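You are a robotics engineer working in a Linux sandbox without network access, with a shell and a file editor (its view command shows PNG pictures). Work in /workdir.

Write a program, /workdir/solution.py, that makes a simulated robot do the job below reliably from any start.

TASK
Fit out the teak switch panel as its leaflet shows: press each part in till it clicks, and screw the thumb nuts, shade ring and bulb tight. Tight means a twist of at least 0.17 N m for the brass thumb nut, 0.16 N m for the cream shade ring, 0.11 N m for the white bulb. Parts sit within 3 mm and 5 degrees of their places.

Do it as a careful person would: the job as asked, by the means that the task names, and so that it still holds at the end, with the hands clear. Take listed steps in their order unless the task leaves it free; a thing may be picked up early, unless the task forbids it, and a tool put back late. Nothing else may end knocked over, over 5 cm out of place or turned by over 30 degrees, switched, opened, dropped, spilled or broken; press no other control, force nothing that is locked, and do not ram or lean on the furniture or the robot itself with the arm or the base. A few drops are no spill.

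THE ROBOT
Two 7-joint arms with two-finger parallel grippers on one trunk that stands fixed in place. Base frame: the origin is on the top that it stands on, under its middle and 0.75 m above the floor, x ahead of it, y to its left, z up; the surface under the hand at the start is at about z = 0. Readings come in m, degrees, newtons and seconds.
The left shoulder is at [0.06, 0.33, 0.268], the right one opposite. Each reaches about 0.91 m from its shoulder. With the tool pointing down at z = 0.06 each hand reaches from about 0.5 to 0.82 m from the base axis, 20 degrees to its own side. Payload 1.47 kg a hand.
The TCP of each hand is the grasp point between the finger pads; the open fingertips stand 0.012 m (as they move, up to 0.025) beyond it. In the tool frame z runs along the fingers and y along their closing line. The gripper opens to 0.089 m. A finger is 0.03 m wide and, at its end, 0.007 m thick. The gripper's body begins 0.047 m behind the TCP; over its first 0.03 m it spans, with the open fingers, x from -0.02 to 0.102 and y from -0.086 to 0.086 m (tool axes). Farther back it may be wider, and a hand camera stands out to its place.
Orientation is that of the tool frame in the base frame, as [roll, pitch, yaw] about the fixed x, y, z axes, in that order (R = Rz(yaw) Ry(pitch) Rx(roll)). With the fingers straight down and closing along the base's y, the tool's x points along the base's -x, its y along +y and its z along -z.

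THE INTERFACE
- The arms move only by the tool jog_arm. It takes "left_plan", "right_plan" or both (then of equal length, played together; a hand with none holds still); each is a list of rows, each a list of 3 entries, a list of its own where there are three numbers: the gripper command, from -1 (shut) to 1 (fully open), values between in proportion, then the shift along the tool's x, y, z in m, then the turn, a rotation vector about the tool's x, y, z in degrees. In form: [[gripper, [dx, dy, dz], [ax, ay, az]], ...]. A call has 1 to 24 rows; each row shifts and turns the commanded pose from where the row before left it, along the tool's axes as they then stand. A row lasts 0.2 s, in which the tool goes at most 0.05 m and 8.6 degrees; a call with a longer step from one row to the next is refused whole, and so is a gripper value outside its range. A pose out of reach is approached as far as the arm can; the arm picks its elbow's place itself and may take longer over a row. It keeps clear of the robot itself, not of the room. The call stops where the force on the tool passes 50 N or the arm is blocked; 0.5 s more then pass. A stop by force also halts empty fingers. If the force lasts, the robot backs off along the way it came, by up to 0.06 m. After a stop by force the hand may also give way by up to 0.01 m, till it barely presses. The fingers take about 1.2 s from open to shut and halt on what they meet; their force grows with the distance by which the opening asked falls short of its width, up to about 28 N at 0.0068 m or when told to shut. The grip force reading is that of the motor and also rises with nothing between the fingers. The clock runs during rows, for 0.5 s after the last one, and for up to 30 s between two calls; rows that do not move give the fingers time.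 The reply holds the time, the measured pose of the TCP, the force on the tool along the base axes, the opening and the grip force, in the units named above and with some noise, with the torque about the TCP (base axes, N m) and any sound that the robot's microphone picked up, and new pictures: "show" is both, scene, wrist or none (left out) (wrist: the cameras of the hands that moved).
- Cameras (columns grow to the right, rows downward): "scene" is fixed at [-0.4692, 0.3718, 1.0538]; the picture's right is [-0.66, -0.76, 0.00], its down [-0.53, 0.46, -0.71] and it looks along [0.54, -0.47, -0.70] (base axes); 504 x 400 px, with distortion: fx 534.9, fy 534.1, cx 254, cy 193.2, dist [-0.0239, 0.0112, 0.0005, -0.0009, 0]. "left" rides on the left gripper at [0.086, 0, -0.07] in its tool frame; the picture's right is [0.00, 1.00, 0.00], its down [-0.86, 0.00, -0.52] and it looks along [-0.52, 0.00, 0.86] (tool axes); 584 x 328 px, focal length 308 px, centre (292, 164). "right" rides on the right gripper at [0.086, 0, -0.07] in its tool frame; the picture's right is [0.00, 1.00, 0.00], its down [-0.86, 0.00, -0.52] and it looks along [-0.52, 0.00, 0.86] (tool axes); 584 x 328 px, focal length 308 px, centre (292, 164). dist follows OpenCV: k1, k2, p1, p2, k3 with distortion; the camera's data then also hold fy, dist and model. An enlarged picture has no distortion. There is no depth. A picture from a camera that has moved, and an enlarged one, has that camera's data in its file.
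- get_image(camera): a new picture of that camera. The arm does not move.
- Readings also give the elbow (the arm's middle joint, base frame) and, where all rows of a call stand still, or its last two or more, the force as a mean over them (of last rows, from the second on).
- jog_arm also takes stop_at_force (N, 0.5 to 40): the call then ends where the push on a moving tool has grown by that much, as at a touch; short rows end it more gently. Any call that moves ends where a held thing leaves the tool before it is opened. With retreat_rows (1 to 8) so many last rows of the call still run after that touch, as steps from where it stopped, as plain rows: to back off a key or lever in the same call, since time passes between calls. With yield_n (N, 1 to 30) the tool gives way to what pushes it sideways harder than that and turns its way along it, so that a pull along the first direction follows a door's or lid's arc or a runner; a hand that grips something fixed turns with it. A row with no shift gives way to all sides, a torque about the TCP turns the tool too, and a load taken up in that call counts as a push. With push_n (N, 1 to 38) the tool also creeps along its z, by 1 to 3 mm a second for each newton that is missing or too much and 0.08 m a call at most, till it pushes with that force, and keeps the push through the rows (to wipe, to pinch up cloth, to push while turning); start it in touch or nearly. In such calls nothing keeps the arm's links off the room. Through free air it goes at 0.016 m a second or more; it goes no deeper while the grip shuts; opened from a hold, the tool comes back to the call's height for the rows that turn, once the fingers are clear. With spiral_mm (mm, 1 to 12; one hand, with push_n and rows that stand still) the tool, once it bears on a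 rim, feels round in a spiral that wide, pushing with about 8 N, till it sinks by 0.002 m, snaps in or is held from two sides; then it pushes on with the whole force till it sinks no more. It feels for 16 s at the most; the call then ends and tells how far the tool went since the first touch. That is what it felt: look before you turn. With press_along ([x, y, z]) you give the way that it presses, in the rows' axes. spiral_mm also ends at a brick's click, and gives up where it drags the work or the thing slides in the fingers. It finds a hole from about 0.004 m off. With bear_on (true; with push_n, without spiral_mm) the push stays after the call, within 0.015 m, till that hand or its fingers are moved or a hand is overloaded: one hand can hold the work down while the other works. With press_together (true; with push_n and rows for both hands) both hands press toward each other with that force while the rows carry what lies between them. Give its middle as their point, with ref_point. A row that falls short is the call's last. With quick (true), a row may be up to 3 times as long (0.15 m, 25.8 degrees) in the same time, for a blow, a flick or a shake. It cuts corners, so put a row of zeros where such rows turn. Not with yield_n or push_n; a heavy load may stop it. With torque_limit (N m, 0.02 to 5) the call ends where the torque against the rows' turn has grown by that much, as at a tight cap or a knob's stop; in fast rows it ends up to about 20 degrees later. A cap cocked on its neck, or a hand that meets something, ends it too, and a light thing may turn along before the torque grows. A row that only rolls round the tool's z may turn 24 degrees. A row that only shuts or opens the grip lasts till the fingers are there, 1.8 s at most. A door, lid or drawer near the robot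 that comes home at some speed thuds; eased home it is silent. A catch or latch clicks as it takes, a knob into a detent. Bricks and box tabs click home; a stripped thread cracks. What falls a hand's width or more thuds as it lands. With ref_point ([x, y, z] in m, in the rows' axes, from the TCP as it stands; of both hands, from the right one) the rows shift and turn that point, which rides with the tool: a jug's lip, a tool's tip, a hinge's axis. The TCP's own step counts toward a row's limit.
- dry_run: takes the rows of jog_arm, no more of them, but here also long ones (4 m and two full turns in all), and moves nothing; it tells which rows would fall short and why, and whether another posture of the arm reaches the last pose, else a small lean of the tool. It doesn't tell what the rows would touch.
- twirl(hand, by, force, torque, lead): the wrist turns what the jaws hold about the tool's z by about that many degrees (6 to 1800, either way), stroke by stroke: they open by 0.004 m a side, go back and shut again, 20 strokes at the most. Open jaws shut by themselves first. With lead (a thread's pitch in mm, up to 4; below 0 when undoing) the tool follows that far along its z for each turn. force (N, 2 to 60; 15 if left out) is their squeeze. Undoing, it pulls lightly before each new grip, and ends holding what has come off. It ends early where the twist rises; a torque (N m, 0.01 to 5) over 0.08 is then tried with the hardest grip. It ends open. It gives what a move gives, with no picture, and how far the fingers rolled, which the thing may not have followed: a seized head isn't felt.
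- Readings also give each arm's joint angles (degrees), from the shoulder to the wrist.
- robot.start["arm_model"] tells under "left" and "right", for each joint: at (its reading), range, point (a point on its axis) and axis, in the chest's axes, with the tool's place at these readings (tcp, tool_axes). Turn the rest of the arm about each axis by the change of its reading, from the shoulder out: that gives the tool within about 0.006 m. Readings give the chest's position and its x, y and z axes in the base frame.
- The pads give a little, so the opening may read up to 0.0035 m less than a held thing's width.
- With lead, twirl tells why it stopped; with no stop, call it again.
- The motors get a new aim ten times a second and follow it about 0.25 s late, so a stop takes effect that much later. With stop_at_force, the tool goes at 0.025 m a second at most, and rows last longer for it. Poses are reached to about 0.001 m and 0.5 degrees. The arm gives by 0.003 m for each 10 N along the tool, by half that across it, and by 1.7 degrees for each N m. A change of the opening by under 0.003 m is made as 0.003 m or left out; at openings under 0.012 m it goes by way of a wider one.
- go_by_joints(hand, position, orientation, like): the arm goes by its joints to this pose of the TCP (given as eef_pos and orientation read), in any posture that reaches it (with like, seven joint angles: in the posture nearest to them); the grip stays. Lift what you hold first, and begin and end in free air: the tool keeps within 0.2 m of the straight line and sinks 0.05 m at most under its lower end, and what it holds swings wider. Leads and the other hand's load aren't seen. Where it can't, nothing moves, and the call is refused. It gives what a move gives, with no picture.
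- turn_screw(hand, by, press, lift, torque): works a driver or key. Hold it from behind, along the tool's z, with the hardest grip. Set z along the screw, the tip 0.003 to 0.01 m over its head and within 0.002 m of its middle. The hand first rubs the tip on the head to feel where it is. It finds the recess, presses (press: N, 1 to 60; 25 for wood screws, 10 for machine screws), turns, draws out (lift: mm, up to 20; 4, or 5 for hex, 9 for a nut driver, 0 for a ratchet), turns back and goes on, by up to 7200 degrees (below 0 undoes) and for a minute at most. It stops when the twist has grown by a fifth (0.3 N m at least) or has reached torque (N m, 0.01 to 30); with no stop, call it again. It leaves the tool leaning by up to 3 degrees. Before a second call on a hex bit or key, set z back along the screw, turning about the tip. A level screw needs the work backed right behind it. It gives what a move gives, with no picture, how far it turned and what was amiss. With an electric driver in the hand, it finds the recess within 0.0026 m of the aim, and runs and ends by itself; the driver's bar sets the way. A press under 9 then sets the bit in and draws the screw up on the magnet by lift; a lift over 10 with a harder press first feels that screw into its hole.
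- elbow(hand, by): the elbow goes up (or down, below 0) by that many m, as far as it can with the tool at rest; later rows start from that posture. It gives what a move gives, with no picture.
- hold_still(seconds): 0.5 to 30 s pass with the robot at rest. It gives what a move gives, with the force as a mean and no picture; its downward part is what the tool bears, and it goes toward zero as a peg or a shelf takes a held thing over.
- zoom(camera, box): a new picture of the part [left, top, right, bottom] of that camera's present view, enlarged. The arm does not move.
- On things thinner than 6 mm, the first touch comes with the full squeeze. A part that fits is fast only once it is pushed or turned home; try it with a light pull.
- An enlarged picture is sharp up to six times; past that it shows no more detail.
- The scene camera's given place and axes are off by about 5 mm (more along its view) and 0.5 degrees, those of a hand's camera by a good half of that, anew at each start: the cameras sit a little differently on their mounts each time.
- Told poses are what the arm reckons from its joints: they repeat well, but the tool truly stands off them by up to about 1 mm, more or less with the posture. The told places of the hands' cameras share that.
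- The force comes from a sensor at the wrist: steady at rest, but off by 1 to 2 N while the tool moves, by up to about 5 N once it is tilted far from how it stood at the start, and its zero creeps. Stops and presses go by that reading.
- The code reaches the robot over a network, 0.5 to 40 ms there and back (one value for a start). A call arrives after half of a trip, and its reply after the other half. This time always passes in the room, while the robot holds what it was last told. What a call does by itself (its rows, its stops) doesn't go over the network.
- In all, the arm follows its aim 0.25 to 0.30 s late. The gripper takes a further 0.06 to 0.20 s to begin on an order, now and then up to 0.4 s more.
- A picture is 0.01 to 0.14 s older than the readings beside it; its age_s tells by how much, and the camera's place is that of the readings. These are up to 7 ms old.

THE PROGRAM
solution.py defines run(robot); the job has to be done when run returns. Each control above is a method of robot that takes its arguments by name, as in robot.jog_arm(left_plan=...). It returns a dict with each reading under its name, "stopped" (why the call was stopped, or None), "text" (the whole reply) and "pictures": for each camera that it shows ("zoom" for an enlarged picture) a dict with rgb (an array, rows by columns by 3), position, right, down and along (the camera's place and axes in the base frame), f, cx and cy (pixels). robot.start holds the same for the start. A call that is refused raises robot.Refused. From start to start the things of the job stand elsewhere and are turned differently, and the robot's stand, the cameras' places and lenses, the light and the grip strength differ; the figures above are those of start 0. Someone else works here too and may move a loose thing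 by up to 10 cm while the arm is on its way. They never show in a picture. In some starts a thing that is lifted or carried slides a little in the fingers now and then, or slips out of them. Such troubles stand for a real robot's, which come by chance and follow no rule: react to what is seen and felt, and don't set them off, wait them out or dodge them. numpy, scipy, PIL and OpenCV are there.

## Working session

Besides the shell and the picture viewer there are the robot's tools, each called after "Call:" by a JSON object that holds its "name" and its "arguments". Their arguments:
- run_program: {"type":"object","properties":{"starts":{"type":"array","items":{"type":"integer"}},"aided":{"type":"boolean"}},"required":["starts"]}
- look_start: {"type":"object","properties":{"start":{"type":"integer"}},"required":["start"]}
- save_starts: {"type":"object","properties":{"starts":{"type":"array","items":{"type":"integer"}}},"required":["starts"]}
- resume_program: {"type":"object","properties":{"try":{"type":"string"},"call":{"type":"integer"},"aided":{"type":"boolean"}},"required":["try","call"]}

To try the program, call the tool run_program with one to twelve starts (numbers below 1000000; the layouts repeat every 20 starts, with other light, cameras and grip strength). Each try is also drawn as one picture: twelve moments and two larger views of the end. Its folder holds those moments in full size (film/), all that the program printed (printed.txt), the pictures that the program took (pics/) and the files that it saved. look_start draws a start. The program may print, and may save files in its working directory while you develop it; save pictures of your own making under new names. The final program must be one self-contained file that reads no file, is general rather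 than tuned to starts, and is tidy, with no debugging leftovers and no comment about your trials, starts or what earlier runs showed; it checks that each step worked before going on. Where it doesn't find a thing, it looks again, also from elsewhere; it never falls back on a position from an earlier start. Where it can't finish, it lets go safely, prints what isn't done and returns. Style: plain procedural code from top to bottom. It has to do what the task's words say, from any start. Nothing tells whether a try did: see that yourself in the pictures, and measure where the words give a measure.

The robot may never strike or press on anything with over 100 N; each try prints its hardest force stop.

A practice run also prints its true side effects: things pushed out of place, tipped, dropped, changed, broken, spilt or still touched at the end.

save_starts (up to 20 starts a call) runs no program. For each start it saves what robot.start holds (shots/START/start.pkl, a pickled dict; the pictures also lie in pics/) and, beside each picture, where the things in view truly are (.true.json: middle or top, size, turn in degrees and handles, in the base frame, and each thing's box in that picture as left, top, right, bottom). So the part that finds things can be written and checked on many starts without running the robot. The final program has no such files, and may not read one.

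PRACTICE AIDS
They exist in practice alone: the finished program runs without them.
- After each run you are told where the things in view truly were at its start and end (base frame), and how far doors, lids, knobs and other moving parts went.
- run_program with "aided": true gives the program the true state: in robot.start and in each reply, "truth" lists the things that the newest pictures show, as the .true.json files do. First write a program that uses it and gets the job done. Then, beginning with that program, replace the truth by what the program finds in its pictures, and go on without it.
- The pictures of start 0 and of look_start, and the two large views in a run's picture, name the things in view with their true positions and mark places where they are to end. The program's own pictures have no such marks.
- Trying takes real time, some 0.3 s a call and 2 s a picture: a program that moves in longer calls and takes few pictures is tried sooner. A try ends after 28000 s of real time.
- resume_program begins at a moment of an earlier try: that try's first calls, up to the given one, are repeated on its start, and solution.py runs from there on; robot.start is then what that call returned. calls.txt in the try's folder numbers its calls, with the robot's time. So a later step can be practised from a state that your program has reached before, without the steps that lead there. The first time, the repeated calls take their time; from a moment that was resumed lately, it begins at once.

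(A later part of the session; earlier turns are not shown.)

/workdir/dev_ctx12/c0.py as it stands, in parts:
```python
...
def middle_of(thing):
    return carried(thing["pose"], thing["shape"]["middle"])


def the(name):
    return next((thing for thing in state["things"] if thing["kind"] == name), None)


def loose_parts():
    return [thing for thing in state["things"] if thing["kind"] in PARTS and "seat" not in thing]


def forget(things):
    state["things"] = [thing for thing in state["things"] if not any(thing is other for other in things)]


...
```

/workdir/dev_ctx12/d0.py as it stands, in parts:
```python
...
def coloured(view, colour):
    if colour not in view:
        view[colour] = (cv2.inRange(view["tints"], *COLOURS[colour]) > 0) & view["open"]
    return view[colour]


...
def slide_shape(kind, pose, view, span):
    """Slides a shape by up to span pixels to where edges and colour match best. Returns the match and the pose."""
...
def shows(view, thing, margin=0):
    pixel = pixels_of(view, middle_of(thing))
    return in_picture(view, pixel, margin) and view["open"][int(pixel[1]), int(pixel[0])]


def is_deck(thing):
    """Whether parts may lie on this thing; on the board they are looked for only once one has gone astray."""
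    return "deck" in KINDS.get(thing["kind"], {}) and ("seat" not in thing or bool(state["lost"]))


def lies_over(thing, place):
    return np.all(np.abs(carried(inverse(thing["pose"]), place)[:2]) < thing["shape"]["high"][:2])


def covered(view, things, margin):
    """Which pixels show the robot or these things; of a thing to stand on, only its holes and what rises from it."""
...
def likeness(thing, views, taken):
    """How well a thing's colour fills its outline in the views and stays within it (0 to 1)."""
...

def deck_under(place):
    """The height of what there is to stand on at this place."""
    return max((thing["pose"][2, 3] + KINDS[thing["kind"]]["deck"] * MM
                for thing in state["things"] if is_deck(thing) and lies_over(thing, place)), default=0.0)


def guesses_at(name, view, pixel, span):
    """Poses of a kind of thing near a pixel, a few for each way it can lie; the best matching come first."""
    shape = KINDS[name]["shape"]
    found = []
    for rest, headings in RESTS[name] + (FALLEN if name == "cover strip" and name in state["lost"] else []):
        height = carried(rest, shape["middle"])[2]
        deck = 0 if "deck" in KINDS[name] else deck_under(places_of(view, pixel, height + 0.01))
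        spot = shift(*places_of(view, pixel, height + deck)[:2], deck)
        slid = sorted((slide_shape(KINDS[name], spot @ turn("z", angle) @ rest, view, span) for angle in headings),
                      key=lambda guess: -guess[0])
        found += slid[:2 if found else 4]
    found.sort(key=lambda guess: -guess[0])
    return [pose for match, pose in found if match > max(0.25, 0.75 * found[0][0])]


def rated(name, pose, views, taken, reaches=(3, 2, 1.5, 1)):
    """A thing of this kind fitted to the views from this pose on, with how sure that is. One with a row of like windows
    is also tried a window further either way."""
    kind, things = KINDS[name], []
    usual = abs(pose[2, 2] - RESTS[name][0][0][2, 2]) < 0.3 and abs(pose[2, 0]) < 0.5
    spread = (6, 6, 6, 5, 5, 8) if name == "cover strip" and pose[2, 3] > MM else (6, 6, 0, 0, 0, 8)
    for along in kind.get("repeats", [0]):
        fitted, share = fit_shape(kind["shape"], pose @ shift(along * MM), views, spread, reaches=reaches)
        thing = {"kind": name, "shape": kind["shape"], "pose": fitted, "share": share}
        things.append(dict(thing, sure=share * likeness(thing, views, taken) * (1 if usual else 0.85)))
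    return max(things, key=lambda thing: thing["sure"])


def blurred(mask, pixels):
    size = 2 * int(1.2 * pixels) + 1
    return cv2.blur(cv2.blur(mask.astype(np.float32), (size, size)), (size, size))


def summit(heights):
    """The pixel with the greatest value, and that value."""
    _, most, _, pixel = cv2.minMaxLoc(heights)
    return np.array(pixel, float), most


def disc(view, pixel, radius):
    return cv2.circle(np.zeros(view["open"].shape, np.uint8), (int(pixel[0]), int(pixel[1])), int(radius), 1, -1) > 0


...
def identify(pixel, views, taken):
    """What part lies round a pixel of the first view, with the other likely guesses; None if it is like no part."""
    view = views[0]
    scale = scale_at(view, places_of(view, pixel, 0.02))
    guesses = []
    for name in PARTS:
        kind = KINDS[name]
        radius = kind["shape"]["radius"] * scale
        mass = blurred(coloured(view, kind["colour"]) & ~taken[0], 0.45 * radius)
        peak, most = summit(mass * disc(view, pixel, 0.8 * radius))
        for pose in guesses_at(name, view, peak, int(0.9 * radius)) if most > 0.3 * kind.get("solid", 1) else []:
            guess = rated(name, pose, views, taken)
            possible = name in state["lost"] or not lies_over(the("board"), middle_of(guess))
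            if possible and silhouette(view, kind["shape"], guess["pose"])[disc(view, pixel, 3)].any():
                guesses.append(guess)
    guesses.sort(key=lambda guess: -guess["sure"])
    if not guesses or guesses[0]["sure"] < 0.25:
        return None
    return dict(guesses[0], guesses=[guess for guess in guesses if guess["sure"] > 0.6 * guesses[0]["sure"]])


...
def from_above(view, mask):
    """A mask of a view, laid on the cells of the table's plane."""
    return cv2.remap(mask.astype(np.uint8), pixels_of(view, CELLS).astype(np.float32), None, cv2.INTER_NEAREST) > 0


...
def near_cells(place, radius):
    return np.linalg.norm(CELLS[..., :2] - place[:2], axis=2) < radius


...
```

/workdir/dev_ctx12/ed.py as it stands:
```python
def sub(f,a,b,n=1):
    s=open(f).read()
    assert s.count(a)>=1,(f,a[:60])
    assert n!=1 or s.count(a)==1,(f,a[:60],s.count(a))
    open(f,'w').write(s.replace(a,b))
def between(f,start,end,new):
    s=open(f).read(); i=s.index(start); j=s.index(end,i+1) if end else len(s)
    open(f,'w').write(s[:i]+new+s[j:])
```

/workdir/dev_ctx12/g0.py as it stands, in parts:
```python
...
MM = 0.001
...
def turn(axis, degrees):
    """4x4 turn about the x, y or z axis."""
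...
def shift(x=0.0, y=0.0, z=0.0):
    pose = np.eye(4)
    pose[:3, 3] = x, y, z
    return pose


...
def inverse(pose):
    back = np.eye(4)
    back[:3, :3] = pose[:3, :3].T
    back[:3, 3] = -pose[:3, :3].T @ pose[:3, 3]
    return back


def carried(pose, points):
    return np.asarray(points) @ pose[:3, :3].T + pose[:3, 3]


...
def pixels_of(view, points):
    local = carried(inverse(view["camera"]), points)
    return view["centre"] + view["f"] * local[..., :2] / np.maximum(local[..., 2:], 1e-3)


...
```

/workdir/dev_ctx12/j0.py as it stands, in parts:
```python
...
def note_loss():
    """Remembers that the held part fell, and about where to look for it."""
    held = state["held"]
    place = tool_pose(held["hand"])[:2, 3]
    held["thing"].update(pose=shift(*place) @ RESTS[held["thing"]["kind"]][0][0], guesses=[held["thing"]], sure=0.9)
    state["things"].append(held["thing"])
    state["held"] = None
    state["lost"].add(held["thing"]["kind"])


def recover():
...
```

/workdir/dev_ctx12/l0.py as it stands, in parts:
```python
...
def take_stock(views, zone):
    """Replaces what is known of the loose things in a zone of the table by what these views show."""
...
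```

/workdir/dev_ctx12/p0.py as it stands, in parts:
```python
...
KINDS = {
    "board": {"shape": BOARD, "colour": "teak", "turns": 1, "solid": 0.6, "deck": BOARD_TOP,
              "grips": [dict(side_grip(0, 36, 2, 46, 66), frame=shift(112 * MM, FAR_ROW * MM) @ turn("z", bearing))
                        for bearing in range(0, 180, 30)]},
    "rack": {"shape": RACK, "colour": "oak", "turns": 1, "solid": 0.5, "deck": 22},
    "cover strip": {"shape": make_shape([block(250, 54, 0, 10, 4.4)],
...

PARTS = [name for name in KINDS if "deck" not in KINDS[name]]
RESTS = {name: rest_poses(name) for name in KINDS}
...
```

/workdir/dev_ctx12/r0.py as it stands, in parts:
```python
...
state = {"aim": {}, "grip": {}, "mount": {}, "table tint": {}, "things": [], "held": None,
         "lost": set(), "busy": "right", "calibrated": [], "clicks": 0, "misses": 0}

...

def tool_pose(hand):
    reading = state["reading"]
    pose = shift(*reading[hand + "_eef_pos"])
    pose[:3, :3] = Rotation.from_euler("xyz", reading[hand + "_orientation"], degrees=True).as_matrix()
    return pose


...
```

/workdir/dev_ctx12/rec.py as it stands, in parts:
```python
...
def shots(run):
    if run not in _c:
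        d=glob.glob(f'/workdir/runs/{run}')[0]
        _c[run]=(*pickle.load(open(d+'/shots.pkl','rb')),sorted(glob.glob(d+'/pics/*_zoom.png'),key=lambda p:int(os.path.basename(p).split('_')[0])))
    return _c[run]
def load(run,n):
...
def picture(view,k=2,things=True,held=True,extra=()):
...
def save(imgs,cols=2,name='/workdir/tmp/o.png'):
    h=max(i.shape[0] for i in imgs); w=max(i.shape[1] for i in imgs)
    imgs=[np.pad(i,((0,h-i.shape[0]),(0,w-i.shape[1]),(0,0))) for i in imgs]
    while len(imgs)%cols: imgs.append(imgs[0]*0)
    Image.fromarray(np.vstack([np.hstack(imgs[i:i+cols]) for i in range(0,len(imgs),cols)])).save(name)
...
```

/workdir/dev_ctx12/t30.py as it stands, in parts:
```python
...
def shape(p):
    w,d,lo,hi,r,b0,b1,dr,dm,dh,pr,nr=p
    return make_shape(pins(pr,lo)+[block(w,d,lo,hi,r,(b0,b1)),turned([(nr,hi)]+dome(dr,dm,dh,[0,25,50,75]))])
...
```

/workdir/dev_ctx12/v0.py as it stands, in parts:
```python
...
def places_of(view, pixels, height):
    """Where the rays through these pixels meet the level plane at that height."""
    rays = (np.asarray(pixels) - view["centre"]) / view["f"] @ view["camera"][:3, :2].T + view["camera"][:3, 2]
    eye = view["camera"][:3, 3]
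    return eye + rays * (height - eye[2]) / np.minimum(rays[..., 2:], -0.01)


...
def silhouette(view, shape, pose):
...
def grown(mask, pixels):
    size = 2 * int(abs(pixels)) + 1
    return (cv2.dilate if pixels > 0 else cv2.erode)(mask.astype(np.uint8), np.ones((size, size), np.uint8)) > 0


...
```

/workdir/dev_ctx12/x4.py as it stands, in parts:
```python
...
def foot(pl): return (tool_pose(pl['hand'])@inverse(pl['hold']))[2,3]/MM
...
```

```bash
cd /workdir/dev; cat > t40.py <<'E'
from rec import *
out=[]
for a in sys.argv[1:]:
    s,n=a.split(':'); v=load('047_start'+s,int(n)); k=v['rgb'].shape[1]/584
    img=picture(v,1.0/k,things=False,held=False).copy(); cv2.putText(img,a,(5,20),0,0.7,(255,0,0),2); out.append(img)
save(out,3)
E
OMP_NUM_THREADS=1 python3 t40.py 0:117 0:118 1:41 2:51 2:52 5:60 5:62 7:43 7:86 2:211 2:214 0:73; sed -n 3300,3325p ../runs/047_start2/log.txt | cut -c1-260 | grep -n "twi\|LOW" | head -8
```

```text
15:LOW [ 0.581 -0.078 -4.996]
16:  t2198 twi l 230.3 -105.4 87.2 | 179.1 0.4 -90.1 F -0.4 -1.1 0.0 T 0.18 -0.06 -0.02 g 0.0344 0.0 q 45 13 24 127 -7 42 -17 {'by': 90, 'force': 15, 'torque': 0.24, 'lead': 1.0}  ['fingers rolled: 90.0', 'strokes: 2']
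18:  t2208 twi l 231.1 -108.1 96.0 | 179.7 -0.1 -90.0 F -0.1 -1.1 -0.1 T 0.18 -0.01 -0.01 g 0.0239 0.1 q 44 12 25 127 -7 42 -16 {'by': 90, 'force': 15, 'torque': 0.24, 'lead': 1.0}  ['fingers rolled: 90.0', 'strokes: 2']
20:  t2219 twi l 231.0 -107.5 95.9 | -179.8 -0.4 -89.6 F -0.3 -1.0 0.2 T 0.16 -0.03 -0.01 g 0.0239 0.0 q 43 12 26 127 -8 42 -15 {'by': 90, 'force': 15, 'torque': 0.24, 'lead': 1.0}  ['fingers rolled: 90.0', 'strokes: 2']
22:  t2230 twi l 231.1 -107.8 95.7 | -179.9 0.5 -89.9 F -0.3 -1.0 0.0 T 0.15 -0.05 -0.01 g 0.0239 0.0 q 42 13 27 126 -9 43 -15 {'by': 90, 'force': 15, 'torque': 0.24, 'lead': 1.0}  ['fingers rolled: 90.0', 'strokes: 2']
24:  t2241 twi l 231.1 -107.5 95.4 | 179.7 -0.2 -90.0 F -0.5 -1.1 0.2 T 0.17 -0.07 -0.01 g 0.0239 0.0 q 40 12 29 127 -8 42 -15 {'by': 90, 'force': 15, 'torque': 0.24, 'lead': 1.0}  ['fingers rolled: 90.0', 'strokes: 2']
26:  t2252 twi l 231.0 -107.9 95.4 | -179.7 -0.2 -89.6 F -0.5 -1.1 0.1 T 0.16 -0.07 -0.01 g 0.0239 0.0 q 40 12 29 127 -9 42 -14 {'by': 90, 'force': 15, 'torque': 0.24, 'lead': 1.0}  ['fingers rolled: 90.0', 'strokes: 2']
```

View /workdir/tmp/o.png

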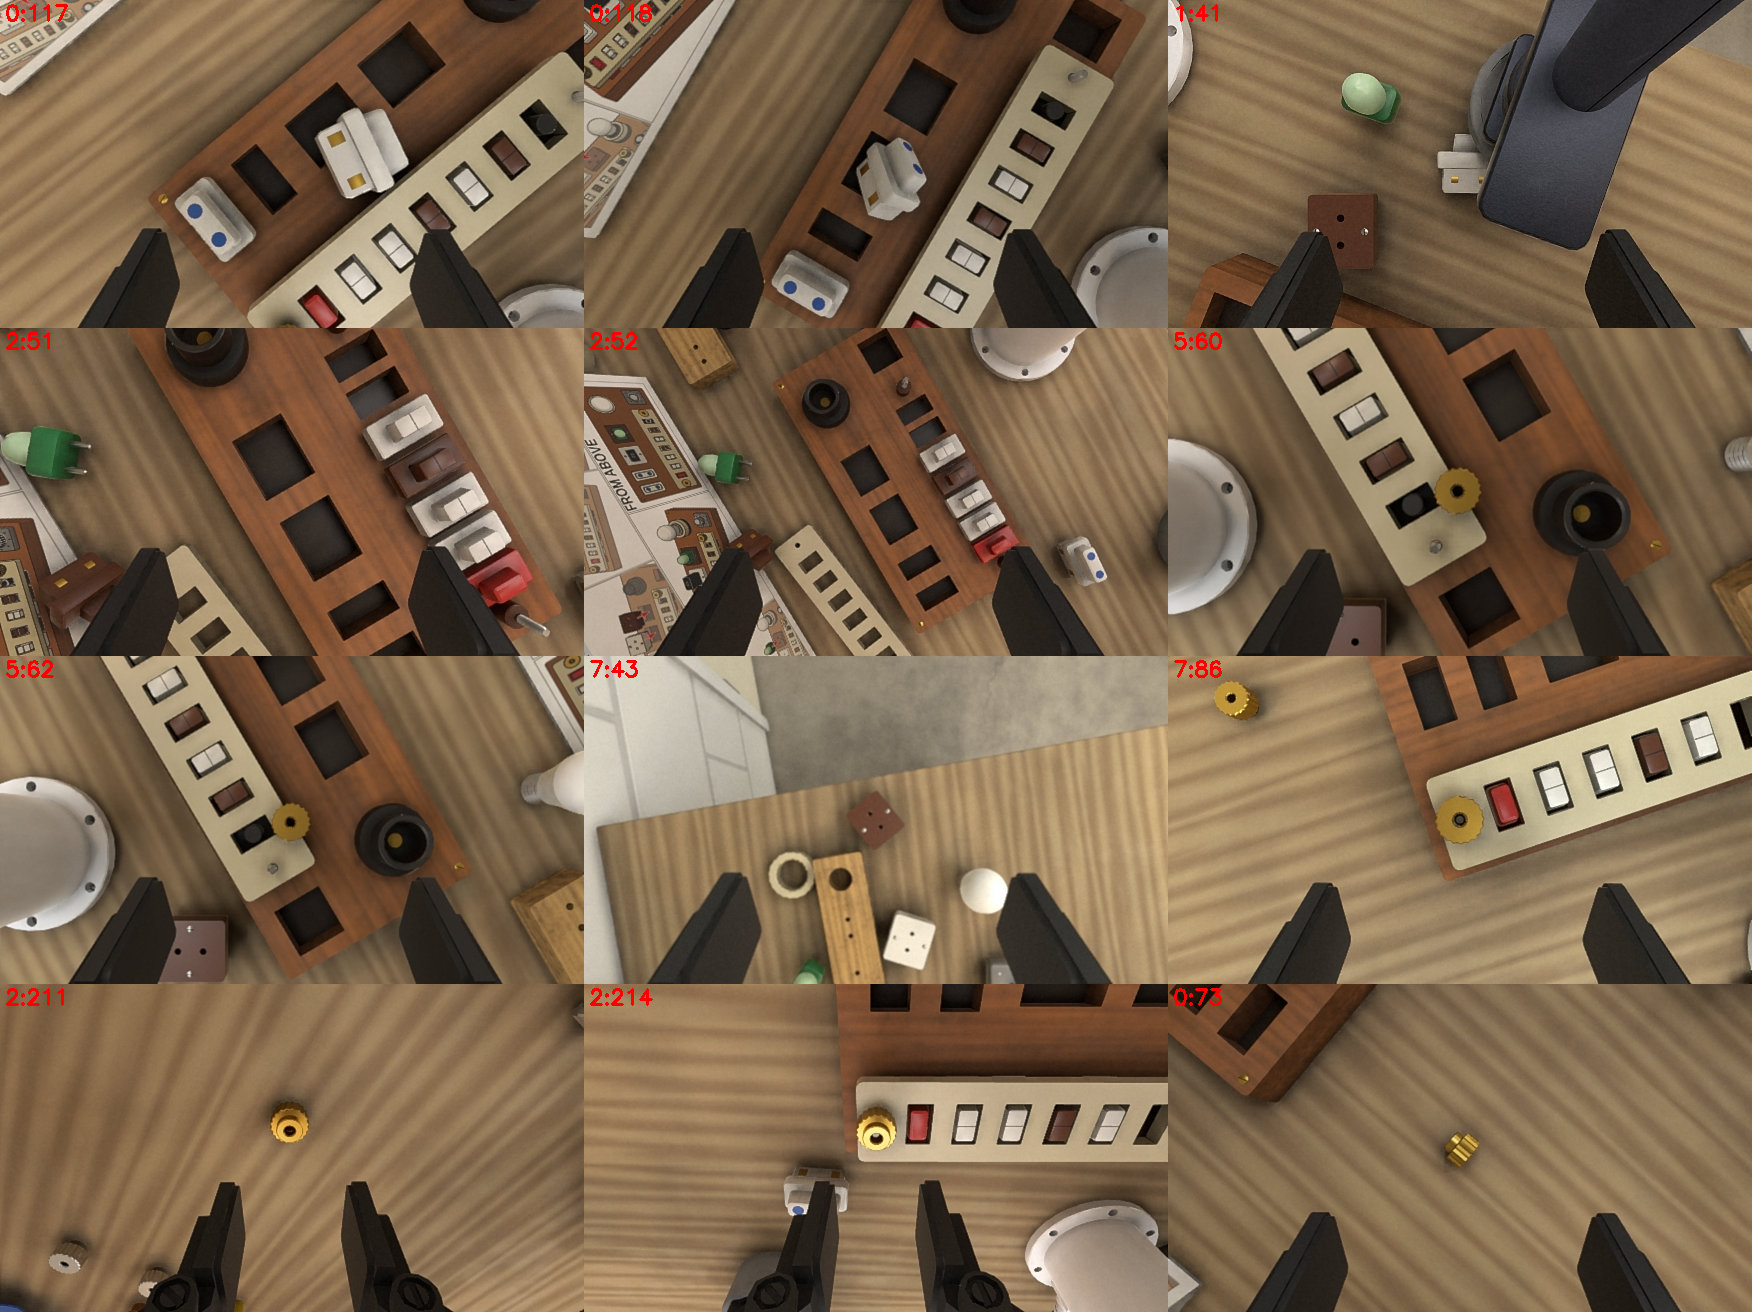

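```bash
cd /workdir/dev; cat > t41.py <<'E'
from rec import *
import time
# nut guesses per rest
def test(run,n,name,place):
    v=load(run,n); forget([t for t in loose_parts() if t['kind']==name])
    taken=[covered(v,state['things'],3)]
    px=pixels_of(v,np.array(place)); out=[]
    for rest,heads in RESTS[name]:
        best=None
        for a in heads[::3]:
            h=carried(rest,KINDS[name]['shape']['middle'])[2]
            m,p=slide_shape(KINDS[name],shift(*places_of(v,px,h)[:2],0)@turn('z',a)@rest,v,15)
            if not best or m>best[0]: best=(m,p)
        t=rated(name,best[1],[v],taken); out.append((round(rest[2,2],1),round(best[0],2),round(t['share'],2),round(t['sure'],2)))
    print(run,n,out, 'cam',v['camera'][:3,3], v['rgb'].shape)
    return v,px
ims=[]
for a in [('047_start2',210,'thumb nut',[.262,.089,.009]),('047_start2',211,'thumb nut',[.262,.091,.009]),('047_start0',61,'thumb nut',[.178,.121,.009]),('047_start0',62,'thumb nut',[.178,.121,.009]),('047_start7',84,'thumb nut',[.191,.005,.009]),('047_start7',85,'thumb nut',[.191,.005,.009]),('047_start7',88,'thumb nut',[.371,.017,.009]),('047_start0',66,'thumb nut',[.05,-.207,.009]),('047_start0',67,'thumb nut',[.05,-.207,.009]),('047_start0',73,'thumb nut',[.291,-.059,.011])]:
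    v,px=test(*a); u,w=px.astype(int); im=np.pad(v['rgb'],((40,40),(40,40),(0,0)))[w:w+80,u:u+80]; ims.append(cv2.resize(im,None,fx=3.5,fy=3.5,interpolation=cv2.INTER_CUBIC))
save(ims,5)
E
OMP_NUM_THREADS=1 python3 t41.py; sed -n 532,1098p ../runs/047_start6/log.txt | grep -v "^  t\|^   dry\|SPOT\|REHEARSED\|SETTLE\|^BOARD\|^LINE" | cut -c1-170 | head -48
```

```text
047_start2 210 [(1.0, 0.73, 0.73, 0.73), (-0.0, 0.58, 0.49, 0.38), (-1.0, 0.69, 0.71, 0.6)] cam [0.237 0.054 0.229] (328, 584, 3)
047_start2 211 [(1.0, 0.72, 0.72, 0.72), (-0.0, 0.68, 0.59, 0.47), (-1.0, 0.72, 0.87, 0.74)] cam [0.303 0.015 0.179] (328, 584, 3)
047_start0 61 [(1.0, 0.79, 0.89, 0.89), (-0.0, 0.55, 0.41, 0.3), (-1.0, 0.64, 0.6, 0.51)] cam [0.178 0.122 0.229] (328, 584, 3)
047_start0 62 [(1.0, 0.74, 0.86, 0.86), (-0.0, 0.6, 0.48, 0.39), (-1.0, 0.64, 0.5, 0.41)] cam [0.223 0.046 0.177] (328, 584, 3)
047_start7 84 [(1.0, 0.79, 0.91, 0.91), (-0.0, 0.55, 0.45, 0.32), (-1.0, 0.66, 0.61, 0.52)] cam [0.19  0.004 0.229] (328, 584, 3)
047_start7 85 [(1.0, 0.76, 0.89, 0.89), (-0.0, 0.63, 0.48, 0.39), (-1.0, 0.67, 0.52, 0.42)] cam [ 0.236 -0.07   0.175] (328, 584, 3)
047_start7 88 [(1.0, 0.74, 0.81, 0.81), (-0.0, 0.52, 0.44, 0.33), (-1.0, 0.62, 0.53, 0.45)] cam [0.371 0.016 0.229] (328, 584, 3)
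047_start0 66 [(1.0, 0.6, 0.47, 0.43), (-0.0, 0.63, 0.63, 0.4), (-1.0, 0.59, 0.52, 0.35)] cam [ 0.05  -0.206  0.231] (328, 584, 3)
047_start0 67 [(1.0, 0.58, 0.53, 0.5), (-0.0, 0.61, 0.71, 0.6), (-1.0, 0.59, 0.58, 0.43)] cam [ 0.049 -0.093  0.158] (328, 584, 3)
047_start0 73 [(1.0, 0.58, 0.56, 0.43), (-0.0, 0.61, 0.81, 0.69), (-1.0, 0.6, 0.62, 0.45)] cam [ 0.29  -0.059  0.231] (328, 584, 3)
FORCED DROP lift white module [-341.  174.  150.]
SETBACK white module forced drop
SHOT 39
LOOK white module [0.415 0.11  0.022] [('thumb nut', 0.73, 1.0, [-10.0, -63.0, -13.0], [])]
SHOT 40
SHOT 41
LOOK white module [0.342 0.128 0.022] [('white module', 0.89, 1.0, [-0.0, 0.0, -0.0], []), ('white module', 0.4, 1.0, [-24.0, 61.0, -0.0], [('knob', 0.31)])]
PLAN white module right seat True c2.8 w46 o62 s12/12 a0 [0.342 0.128 0.022] [ 0.21  -0.182  0.015]
SHOT 42
HOVER white module sure 0.73 share 0.73 [-0.146  0.166  0.   ] 0.0
SHOT 43
HELD white module [-1.17 -0.02 -0.33] [-0.  -0.4  0. ] 0.62 1
SHOT 44
HELD white module [ 0.17  0.03 -0.04] [ 0.  0. -0.] 0.63 1
LOW [0.182 0.258 5.295]
PRESSED [0.182 0.358 0.795] 1
===== ('brown module', (-30, -45, 15)) 431 91
SHOT 45
LOOK brown module [ 0.073 -0.111  0.022] [('brown module', 0.68, 1.0, [-1.0, 1.0, -0.0], [])]
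PLAN brown module left seat True c2.9 w46 o62 s12/12 a0 [ 0.072 -0.111  0.022] [ 0.211 -0.211  0.015]
SHOT 46
HOVER brown module sure 0.46 share 0.78 [ 0.539 -0.466  0.   ] 0.2
SHOT 47
HELD brown module [-0.36 -0.09 -0.02] [-0.   0.6 -0. ] 0.69 1
SHOT 48
HELD brown module [ 0.19 -0.01 -0.18] [ 0.   0.8 -0. ] 0.74 1
LOW [ 0.84  -0.372  3.768]
PRESSED [ 0.74  -0.672 -0.732] 1
===== ('white module', (-1, -45, 15)) 494 93
SHOT 49
LOOK white module [0.319 0.189 0.022] [('white module', 0.4, 1.0, [-2.0, -1.0, 0.0], [('knob', 0.27)]), ('bell module', 0.82, 1.0, [-32.0, 32.0, 0.0], [])]
PLAN white module left seat True c3.4 w23 o39 s0/0 a0 [0.317 0.188 0.022] [ 0.212 -0.239  0.015]
SHOT 50
HOVER white module sure 0.25 share 0.41 [0.211 1.062 0.   ] 0.6
SETBACK white module the fingers met something at the white module
SHOT 51
LOOK white module [0.318 0.189 0.022] [('white module', 0.44, 1.0, [2.0, -1.0, 0.0], [('knob', 0.27)]), ('bell module', 0.82, 1.0, [-31.0, 32.0, 0.0], [('charger', 0.51)]
PLAN white module left seat True c3.5 w23 o39 s0/0 a0 [0.319 0.188 0.022] [ 0.212 -0.239  0.015]
SHOT 52
HOVER white module sure 0.29 share 0.41 [-0.612 -2.564  0.   ] 1.4
SETBACK white module the fingers didn't get the white module
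SHOT 53
LOOK white module [0.319 0.185 0.022] [('white module', 0.37, 1.0, [3.0, 1.0, 0.0], [('knob', 0.27)]), ('bell module', 0.81, 1.0, [-32.0, 37.0, 0.0], [])]
SHOT 54
DRAG bell module left [-0.039 -0.023  0.   ] 10 False
SHOT 55
LOOK white module [0.321 0.187 0.022] [('white module', 0.38, 1.0, [-0.0, -1.0, 0.0], [('fuse carrier', 0.28)]), ('bell module', 0.67, 1.0, [-61.0, 19.0, 0.0], [])]
PLAN white module left seat True c3.1 w46 o57 s12/12 a0 [0.321 0.186 0.022] [ 0.212 -0.239  0.015]
```

View /workdir/tmp/o.png

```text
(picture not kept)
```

```bash
cd /workdir/dev; sed -n '/^def seen_edges/,$p' v0.py
```

```text
def seen_edges(shape, pose, view, others=(), spacing=4.0):
    """Points along the shape's visible edges and the edges' directions, in the shape's own frame."""
    eye = view["camera"][:3, 3]
    start, end, left, right = shape["edges"].transpose(1, 0, 2)
    sight = carried(inverse(pose), eye) - (start + end) / 2
    distance = np.linalg.norm(sight, axis=1)
    faces_left, faces_right = np.sum(sight * left, 1) > 0, np.sum(sight * right, 1) > 0
    shown = (faces_left != faces_right) | (shape["sharp"] & faces_left)
    start, run, sight, distance = start[shown], (end - start)[shown], sight[shown], distance[shown]
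    length = np.linalg.norm(np.cross(run, sight), axis=1) * view["f"] / distance ** 2
    ends = np.cumsum(length)
    at = np.arange(spacing / 2, length.sum(), spacing)
    edge = np.searchsorted(ends, at)
    points = start[edge] + run[edge] * (1 - (ends[edge] - at) / length[edge])[:, None]
    world = carried(pose, points)
    keep = in_picture(view, pixels_of(view, world))
    for other, other_pose in [(shape, pose), *others]:
        if keep.any():
            keep[keep] = ~hidden_by(other, other_pose, eye, world[keep], other.get("halo", -0.15 * MM))
    return points[keep], (run / np.linalg.norm(run, axis=1)[:, None])[edge][keep]


def edge_pixels(view, pose, points, directions):
    """Where edge points lie in the picture, and the unit vectors across the edges there."""
    pixels = pixels_of(view, carried(pose, points))
    along = pixels_of(view, carried(pose, points + directions * 1e-4)) - pixels
    along /= np.linalg.norm(along, axis=1)[:, None] + 1e-12
    return pixels, np.stack([-along[:, 1], along[:, 0]], 1)


def nearest_edges(view, pixels, across, reach):
    """For each point, how far across the nearest clear edge lies (px) and how clear it is (0 to 1)."""
    half = int(np.ceil(2 * reach)) + 3
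    steps = np.arange(-half, half + 1.0)
    along = np.stack([across[:, 1], -across[:, 0]], 1)
    lines = pixels[:, None] + across[:, None] * steps[None, :, None]
    profile = sum(cv2.remap(view["tones"], (lines + along[:, None] * side).astype(np.float32), None,
                            cv2.INTER_LINEAR, borderMode=cv2.BORDER_REPLICATE) for side in (-1.5, 0, 1.5)) / 3
    slope = np.linalg.norm(profile[:, 2:] - profile[:, :-2], axis=2) / 2
    before, here, after = slope[:, :-2], slope[:, 1:-1], slope[:, 2:]
    offsets = steps[2:-2] + np.clip((before - after) / (2 * (before - 2 * here + after) - 1e-6), -0.5, 0.5)
    clear = np.where((here > before) & (here >= after), here ** 2 / (here ** 2 + 6.0 ** 2), 0)
    best = np.argmax(clear * np.exp(-0.5 * (offsets / reach) ** 2), 1)
    rows = np.arange(len(pixels))
    return offsets[rows, best], clear[rows, best]


def fit_edges(sights, arrange, count, reaches):
    """Finds the count amounts (1 is a likely size) for which arrange(amounts) lays all edges on those in the pictures.

    A sight is a shape, a view and what may hide it; arrange gives for each its pose as seen from the view's camera.
    Returns the amounts, and the share of the edges that the pictures show.
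    """
    amounts = np.zeros(count)
    for number, reach in enumerate(reaches):
        poses = arrange(amounts)
        if number % 2 == 0:
            edges = [seen_edges(shape, pose, view, others) for (shape, view, others), pose in zip(sights, poses)]
        nudged = [arrange(amounts + 1e-3 * unit) for unit in np.eye(count)]
        rows = []
        for k, ((_, view, _), (points, directions)) in enumerate(zip(sights, edges)):
            if len(points) > 3:
                pixels, across = edge_pixels(view, poses[k], points, directions)
                rates = [np.sum((pixels_of(view, carried(moved[k], points)) - pixels) * across, 1) * 1e3 for moved in nudged]
                rows.append(np.stack([*nearest_edges(view, pixels, across, reach), *rates], 1))
        if not rows:
            return amounts, 0.0
        rows = np.vstack(rows)
        offsets, clear, rates = rows[:, 0], rows[:, 1], rows[:, 2:]
        change = np.zeros(count)
        for _ in range(3):
            weights = 0.5 * clear / (1 + ((offsets - rates @ change) / (0.6 * reach)) ** 2) ** 2 / reach ** 2
            change = np.linalg.solve(rates.T @ (rates * weights[:, None]) + np.eye(count),
                                     rates.T @ (weights * offsets) - amounts)
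        amounts = amounts + change
    return amounts, np.mean(clear * np.exp(-0.5 * (offsets / 1.5) ** 2))


def free_pose(shape, pose, spread, axes=np.eye(4)):
    """A function from amounts to poses. spread is how far the pose may be off in three shifts (mm) and three turns
    (degrees), about the shape's middle and along the axes; there is an amount for each that isn't 0."""
    steps = np.diag(np.array(spread) * np.repeat([MM, np.pi / 180], 3))[np.array(spread) > 0]
    frame = shift(*carried(pose, shape["middle"]))
    frame[:3, :3] = axes[:3, :3]
    inside = inverse(frame) @ pose
    return lambda amounts: frame @ step_pose(amounts @ steps) @ inside


def fit_shape(shape, pose, views, spread, others=(), reaches=(4, 3, 2, 1.5, 1, 1), axes=np.eye(4)):
    """Moves a shape onto the edges in some views. Returns its pose and the share of its edges shown."""
    posed = free_pose(shape, pose, spread, axes)
    amounts, share = fit_edges([(shape, view, [*view["robot"], *others]) for view in views],
                               lambda amounts: [posed(amounts)] * len(views), np.count_nonzero(spread), reaches)
    return posed(amounts), share
```

```bash
cd /workdir/dev; python3 - <<'E'
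from ed import *
sub('r0.py','''"lost": set(), "busy"''','''"lost": set(), "fallen": set(), "busy"''')
sub('r0.py','''def tool_pose(hand):''','''class Unseen(Setback):
    """A search of the whole table didn't show a thing."""


def tool_pose(hand):''')
sub('p0.py','''PARTS = [name for name in KINDS if "deck" not in KINDS[name]]''','''def tumbled_poses(name):
    """Poses at all slants, about the origin, as a part may have them that leans on something."""
    turns = KINDS[name]["turns"]
    slants = [(slant, side) for slant in range(20, 180, 20)
              for side in np.linspace(0, 360 / (turns or 1), 1 + round(16 * np.sin(np.radians(slant)) / turns) if turns else 2)[:-1]]
    return [turn("z", angle) @ turn("x", slant) @ turn("z", side) @ shift(*-KINDS[name]["shape"]["middle"])
            for slant, side in slants for angle in range(0, 360, 15)]


PARTS = [name for name in KINDS if "deck" not in KINDS[name]]''')
sub('d0.py','''        deck = 0 if "deck" in KINDS[name] else deck_under(places_of(view, pixel, height + 0.01))
        spot = shift(*places_of(view, pixel, height + deck)[:2], deck)
        slid = sorted((slide_shape(KINDS[name], spot @ turn("z", angle) @ rest, view, span) for angle in headings),
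                      key=lambda guess: -guess[0])
        found += slid[:2 if found else 4]
''','''        for deck in [0] if "deck" in KINDS[name] else decks_at(view, pixel, height):
            spot = shift(*places_of(view, pixel, height + deck)[:2], deck)
            slid = sorted((slide_shape(KINDS[name], spot @ turn("z", angle) @ rest, view, span) for angle in headings),
                          key=lambda guess: -guess[0])
            found += slid[:2 if found else 4]
''')
sub('d0.py','''def deck_under(place):
    """The height of what there is to stand on at this place."""
    return max((thing["pose"][2, 3] + KINDS[thing["kind"]]["deck"] * MM
                for thing in state["things"] if is_deck(thing) and lies_over(thing, place)), default=0.0)
''','''def decks_at(view, pixel, height):
    """The heights of what a part may stand on whose middle shows at this pixel, so high above its foot."""
    decks, table = [], True
    for thing in filter(is_deck, state["things"]):
        deck = thing["pose"][2, 3] + KINDS[thing["kind"]]["deck"] * MM
        decks += [deck] * int(lies_over(thing, places_of(view, pixel, height + deck), 0.005 * bool(state["lost"])))
        table &= not lies_over(thing, places_of(view, pixel, height))
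    return decks + [0.0] * int(table or not decks)
''')
sub('d0.py','''def lies_over(thing, place):
    return np.all(np.abs(carried(inverse(thing["pose"]), place)[:2]) < thing["shape"]["high"][:2])''','''def lies_over(thing, place, margin=0):
    return np.all(np.abs(carried(inverse(thing["pose"]), place)[:2]) < thing["shape"]["high"][:2] + margin)''')
sub('d0.py','''def rated(name, pose, views, taken, reaches=(3, 2, 1.5, 1)):
    """A thing of this kind fitted to the views from this pose on, with how sure that is. One with a row of like windows
    is also tried a window further either way."""
    kind, things = KINDS[name], []
    usual = abs(pose[2, 2] - RESTS[name][0][0][2, 2]) < 0.3 and abs(pose[2, 0]) < 0.5
    spread = (6, 6, 6, 5, 5, 8) if name == "cover strip" and pose[2, 3] > MM else (6, 6, 0, 0, 0, 8)
''','''def tumbled_guesses(name, views, taken, pixel, span):
    """The best fits near a pixel of the first view for a part that may lie at any slant."""
    view, shape = views[0], KINDS[name]["shape"]
    middle = places_of(view, pixel, max(decks_at(view, pixel, 0.02)) + 0.018)
    slid = sorted((slide_shape(KINDS[name], shift(*middle) @ pose, view, span) for pose in tumbled_poses(name)),
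                  key=lambda guess: -guess[0])
    guesses = [rated(name, pose, views, taken, (5, 4, 3, 2, 1.5, 1), True) for _, pose in slid[:16]]
    best = max(guesses, key=lambda guess: guess["sure"])
    sight = middle_of(best) - view["camera"][:3, 3]
    guesses += [rated(name, shift(*sight * step) @ best["pose"], views, taken, (4, 3, 2, 1.5, 1, 1), True)
                for step in (-0.1, -0.05, 0, 0.05, 0.1)]
    return [guess for guess in guesses if carried(guess["pose"], shape["points"])[:, 2].min() > -0.005]


def rated(name, pose, views, taken, reaches=(3, 2, 1.5, 1), tumbled=False):
    """A thing of this kind fitted to the views from this pose on, with how sure that is. One with a row of like windows
    is also tried a window further either way."""
    kind, things = KINDS[name], []
    usual = name in state["fallen"] or (abs(pose[2, 2] - RESTS[name][0][0][2, 2]) < 0.3 and abs(pose[2, 0]) < 0.5)
    spread = (6, 6, 6, 5, 5, 8) if tumbled or (name == "cover strip" and pose[2, 3] > MM) else (6, 6, 0, 0, 0, 8)
''')
sub('d0.py','''"pose": fitted, "share": share}
        things.append(dict(thing, sure=share * likeness(thing, views, taken) * (1 if usual else 0.85)))''','''"pose": fitted, "share": share, "tumbled": tumbled}
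        things.append(dict(thing, sure=share * likeness(thing, views, taken) * (1 if usual and not tumbled else 0.85)))''')
sub('d0.py','''    guesses = []
    for name in PARTS:
        kind = KINDS[name]
        radius = kind["shape"]["radius"] * scale
        mass = blurred(coloured(view, kind["colour"]) & ~taken[0], 0.45 * radius)
        peak, most = summit(mass * disc(view, pixel, 0.8 * radius))
        for pose in guesses_at(name, view, peak, int(0.9 * radius)) if most > 0.3 * kind.get("solid", 1) else []:
            guess = rated(name, pose, views, taken)
            possible = name in state["lost"] or not lies_over(the("board"), middle_of(guess))
            if possible and silhouette(view, kind["shape"], guess["pose"])[disc(view, pixel, 3)].any():
                guesses.append(guess)
    guesses.sort(key=lambda guess: -guess["sure"])
''','''    peaks, guesses = {}, []

    def possible(guess):
        return ((guess["kind"] in state["lost"] or not lies_over(the("board"), middle_of(guess)))
                and silhouette(view, guess["shape"], guess["pose"])[disc(view, pixel, 3)].any())

    for name in PARTS:
        kind = KINDS[name]
        radius = kind["shape"]["radius"] * scale
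        mass = blurred(coloured(view, kind["colour"]) & ~taken[0], 0.45 * radius)
        peak, most = summit(mass * disc(view, pixel, 0.8 * radius))
        if most > 0.3 * kind.get("solid", 1):
            peaks[name] = peak, int(0.9 * radius)
            guesses += filter(possible, [rated(name, pose, views, taken) for pose in guesses_at(name, view, *peaks[name])])
    if all(guess["sure"] < 0.55 for guess in guesses):
        for name in sorted(state["fallen"] & set(peaks)):
            guesses += filter(possible, tumbled_guesses(name, views, taken, *peaks[name]))
    guesses.sort(key=lambda guess: -guess["sure"])
''')
sub('j0.py','''    state["lost"].add(held["thing"]["kind"])
''','''    state["lost"].add(held["thing"]["kind"])
    state["fallen"].add(held["thing"]["kind"])
''')
E
cat > t42.py <<'E'
from rec import *
import time
out=[]
for a in sys.argv[1:]:
    s,n,name=a.split(':'); name=name.replace('_',' '); run='047_start'+s; v=load(run,int(n)); state['fallen']={name}; state['lost']|={name}
    S=shots(run)[0][int(n)]
    cam=v['camera']; place=places_of(v,v['centre'],0.02); dist=cam[2,3]
    t0=time.time()
    take_stock([v], near_cells(place, 0.8*dist) & grown(from_above(v, v["open"]), -3) & state["top"])
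    print(a,round(time.time()-t0,1),[(t['kind'],round(t['sure'],2),t.get('tumbled'),round(t['pose'][2,2],2),middle_of(t)) for t in loose_parts() if shows(v,t) and 'tumbled' in t])
    k=v['rgb'].shape[1]/584; img=picture(v,1.0/k).copy(); cv2.putText(img,a,(5,20),0,0.7,(255,0,0),2); out.append(img)
save(out,3)
E
OMP_NUM_THREADS=1 python3 t42.py 0:117:fuse_carrier 0:118:fuse_carrier 2:51:brown_module 5:60:thumb_nut 7:86:thumb_nut 6:49:white_module 6:55:white_module 1:41:white_module 2:210:thumb_nut
```

```text
0:117:fuse_carrier 0.6 [('fuse carrier', 0.86, False, 0.0, array([ 0.286, -0.314,  0.047]))]
0:118:fuse_carrier 2.4 [('fuse carrier', 0.5, True, 0.2, array([ 0.302, -0.311,  0.04 ]))]
2:51:brown_module 0.3 [('night light', 0.62, False, 0.0, array([ 0.458, -0.366,  0.013]))]
5:60:thumb_nut 0.2 [('thumb nut', 0.67, False, 1.0, array([ 0.255, -0.414,  0.065]))]
7:86:thumb_nut 0.2 [('thumb nut', 0.81, False, 1.0, array([0.371, 0.015, 0.009]))]
6:49:white_module 2.8 [('white module', 0.73, True, -0.7, array([0.321, 0.187, 0.02 ])), ('bell module', 0.82, False, 1.0, array([0.287, 0.221, 0.022]))]
6:55:white_module 2.9 [('white module', 0.71, True, -0.71, array([0.325, 0.186, 0.02 ])), ('bell module', 0.67, False, 1.0, array([0.26 , 0.206, 0.022])), ('knob', 0.26, False, -0.06, array([0.29 , 0.278, 0.013])), ('thumb nut', 0.8, False, 1.0, array([0.406, 0.047, 0.009])), ('thumb nut', 0.64, False, 1.0, array([0.29 , 0.34 , 0.009]))]
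1:41:white_module 1.4 [('night light', 0.81, False, 1.0, array([ 0.031, -0.115,  0.031])), ('brown socket', 0.67, False, 1.0, array([ 0.126, -0.103,  0.015])), ('white module', 0.72, False, 0.0, array([ 0.05 , -0.034,  0.012]))]
2:210:thumb_nut 0.2 [('thumb nut', 0.73, False, 1.0, array([0.262, 0.089, 0.009]))]
```

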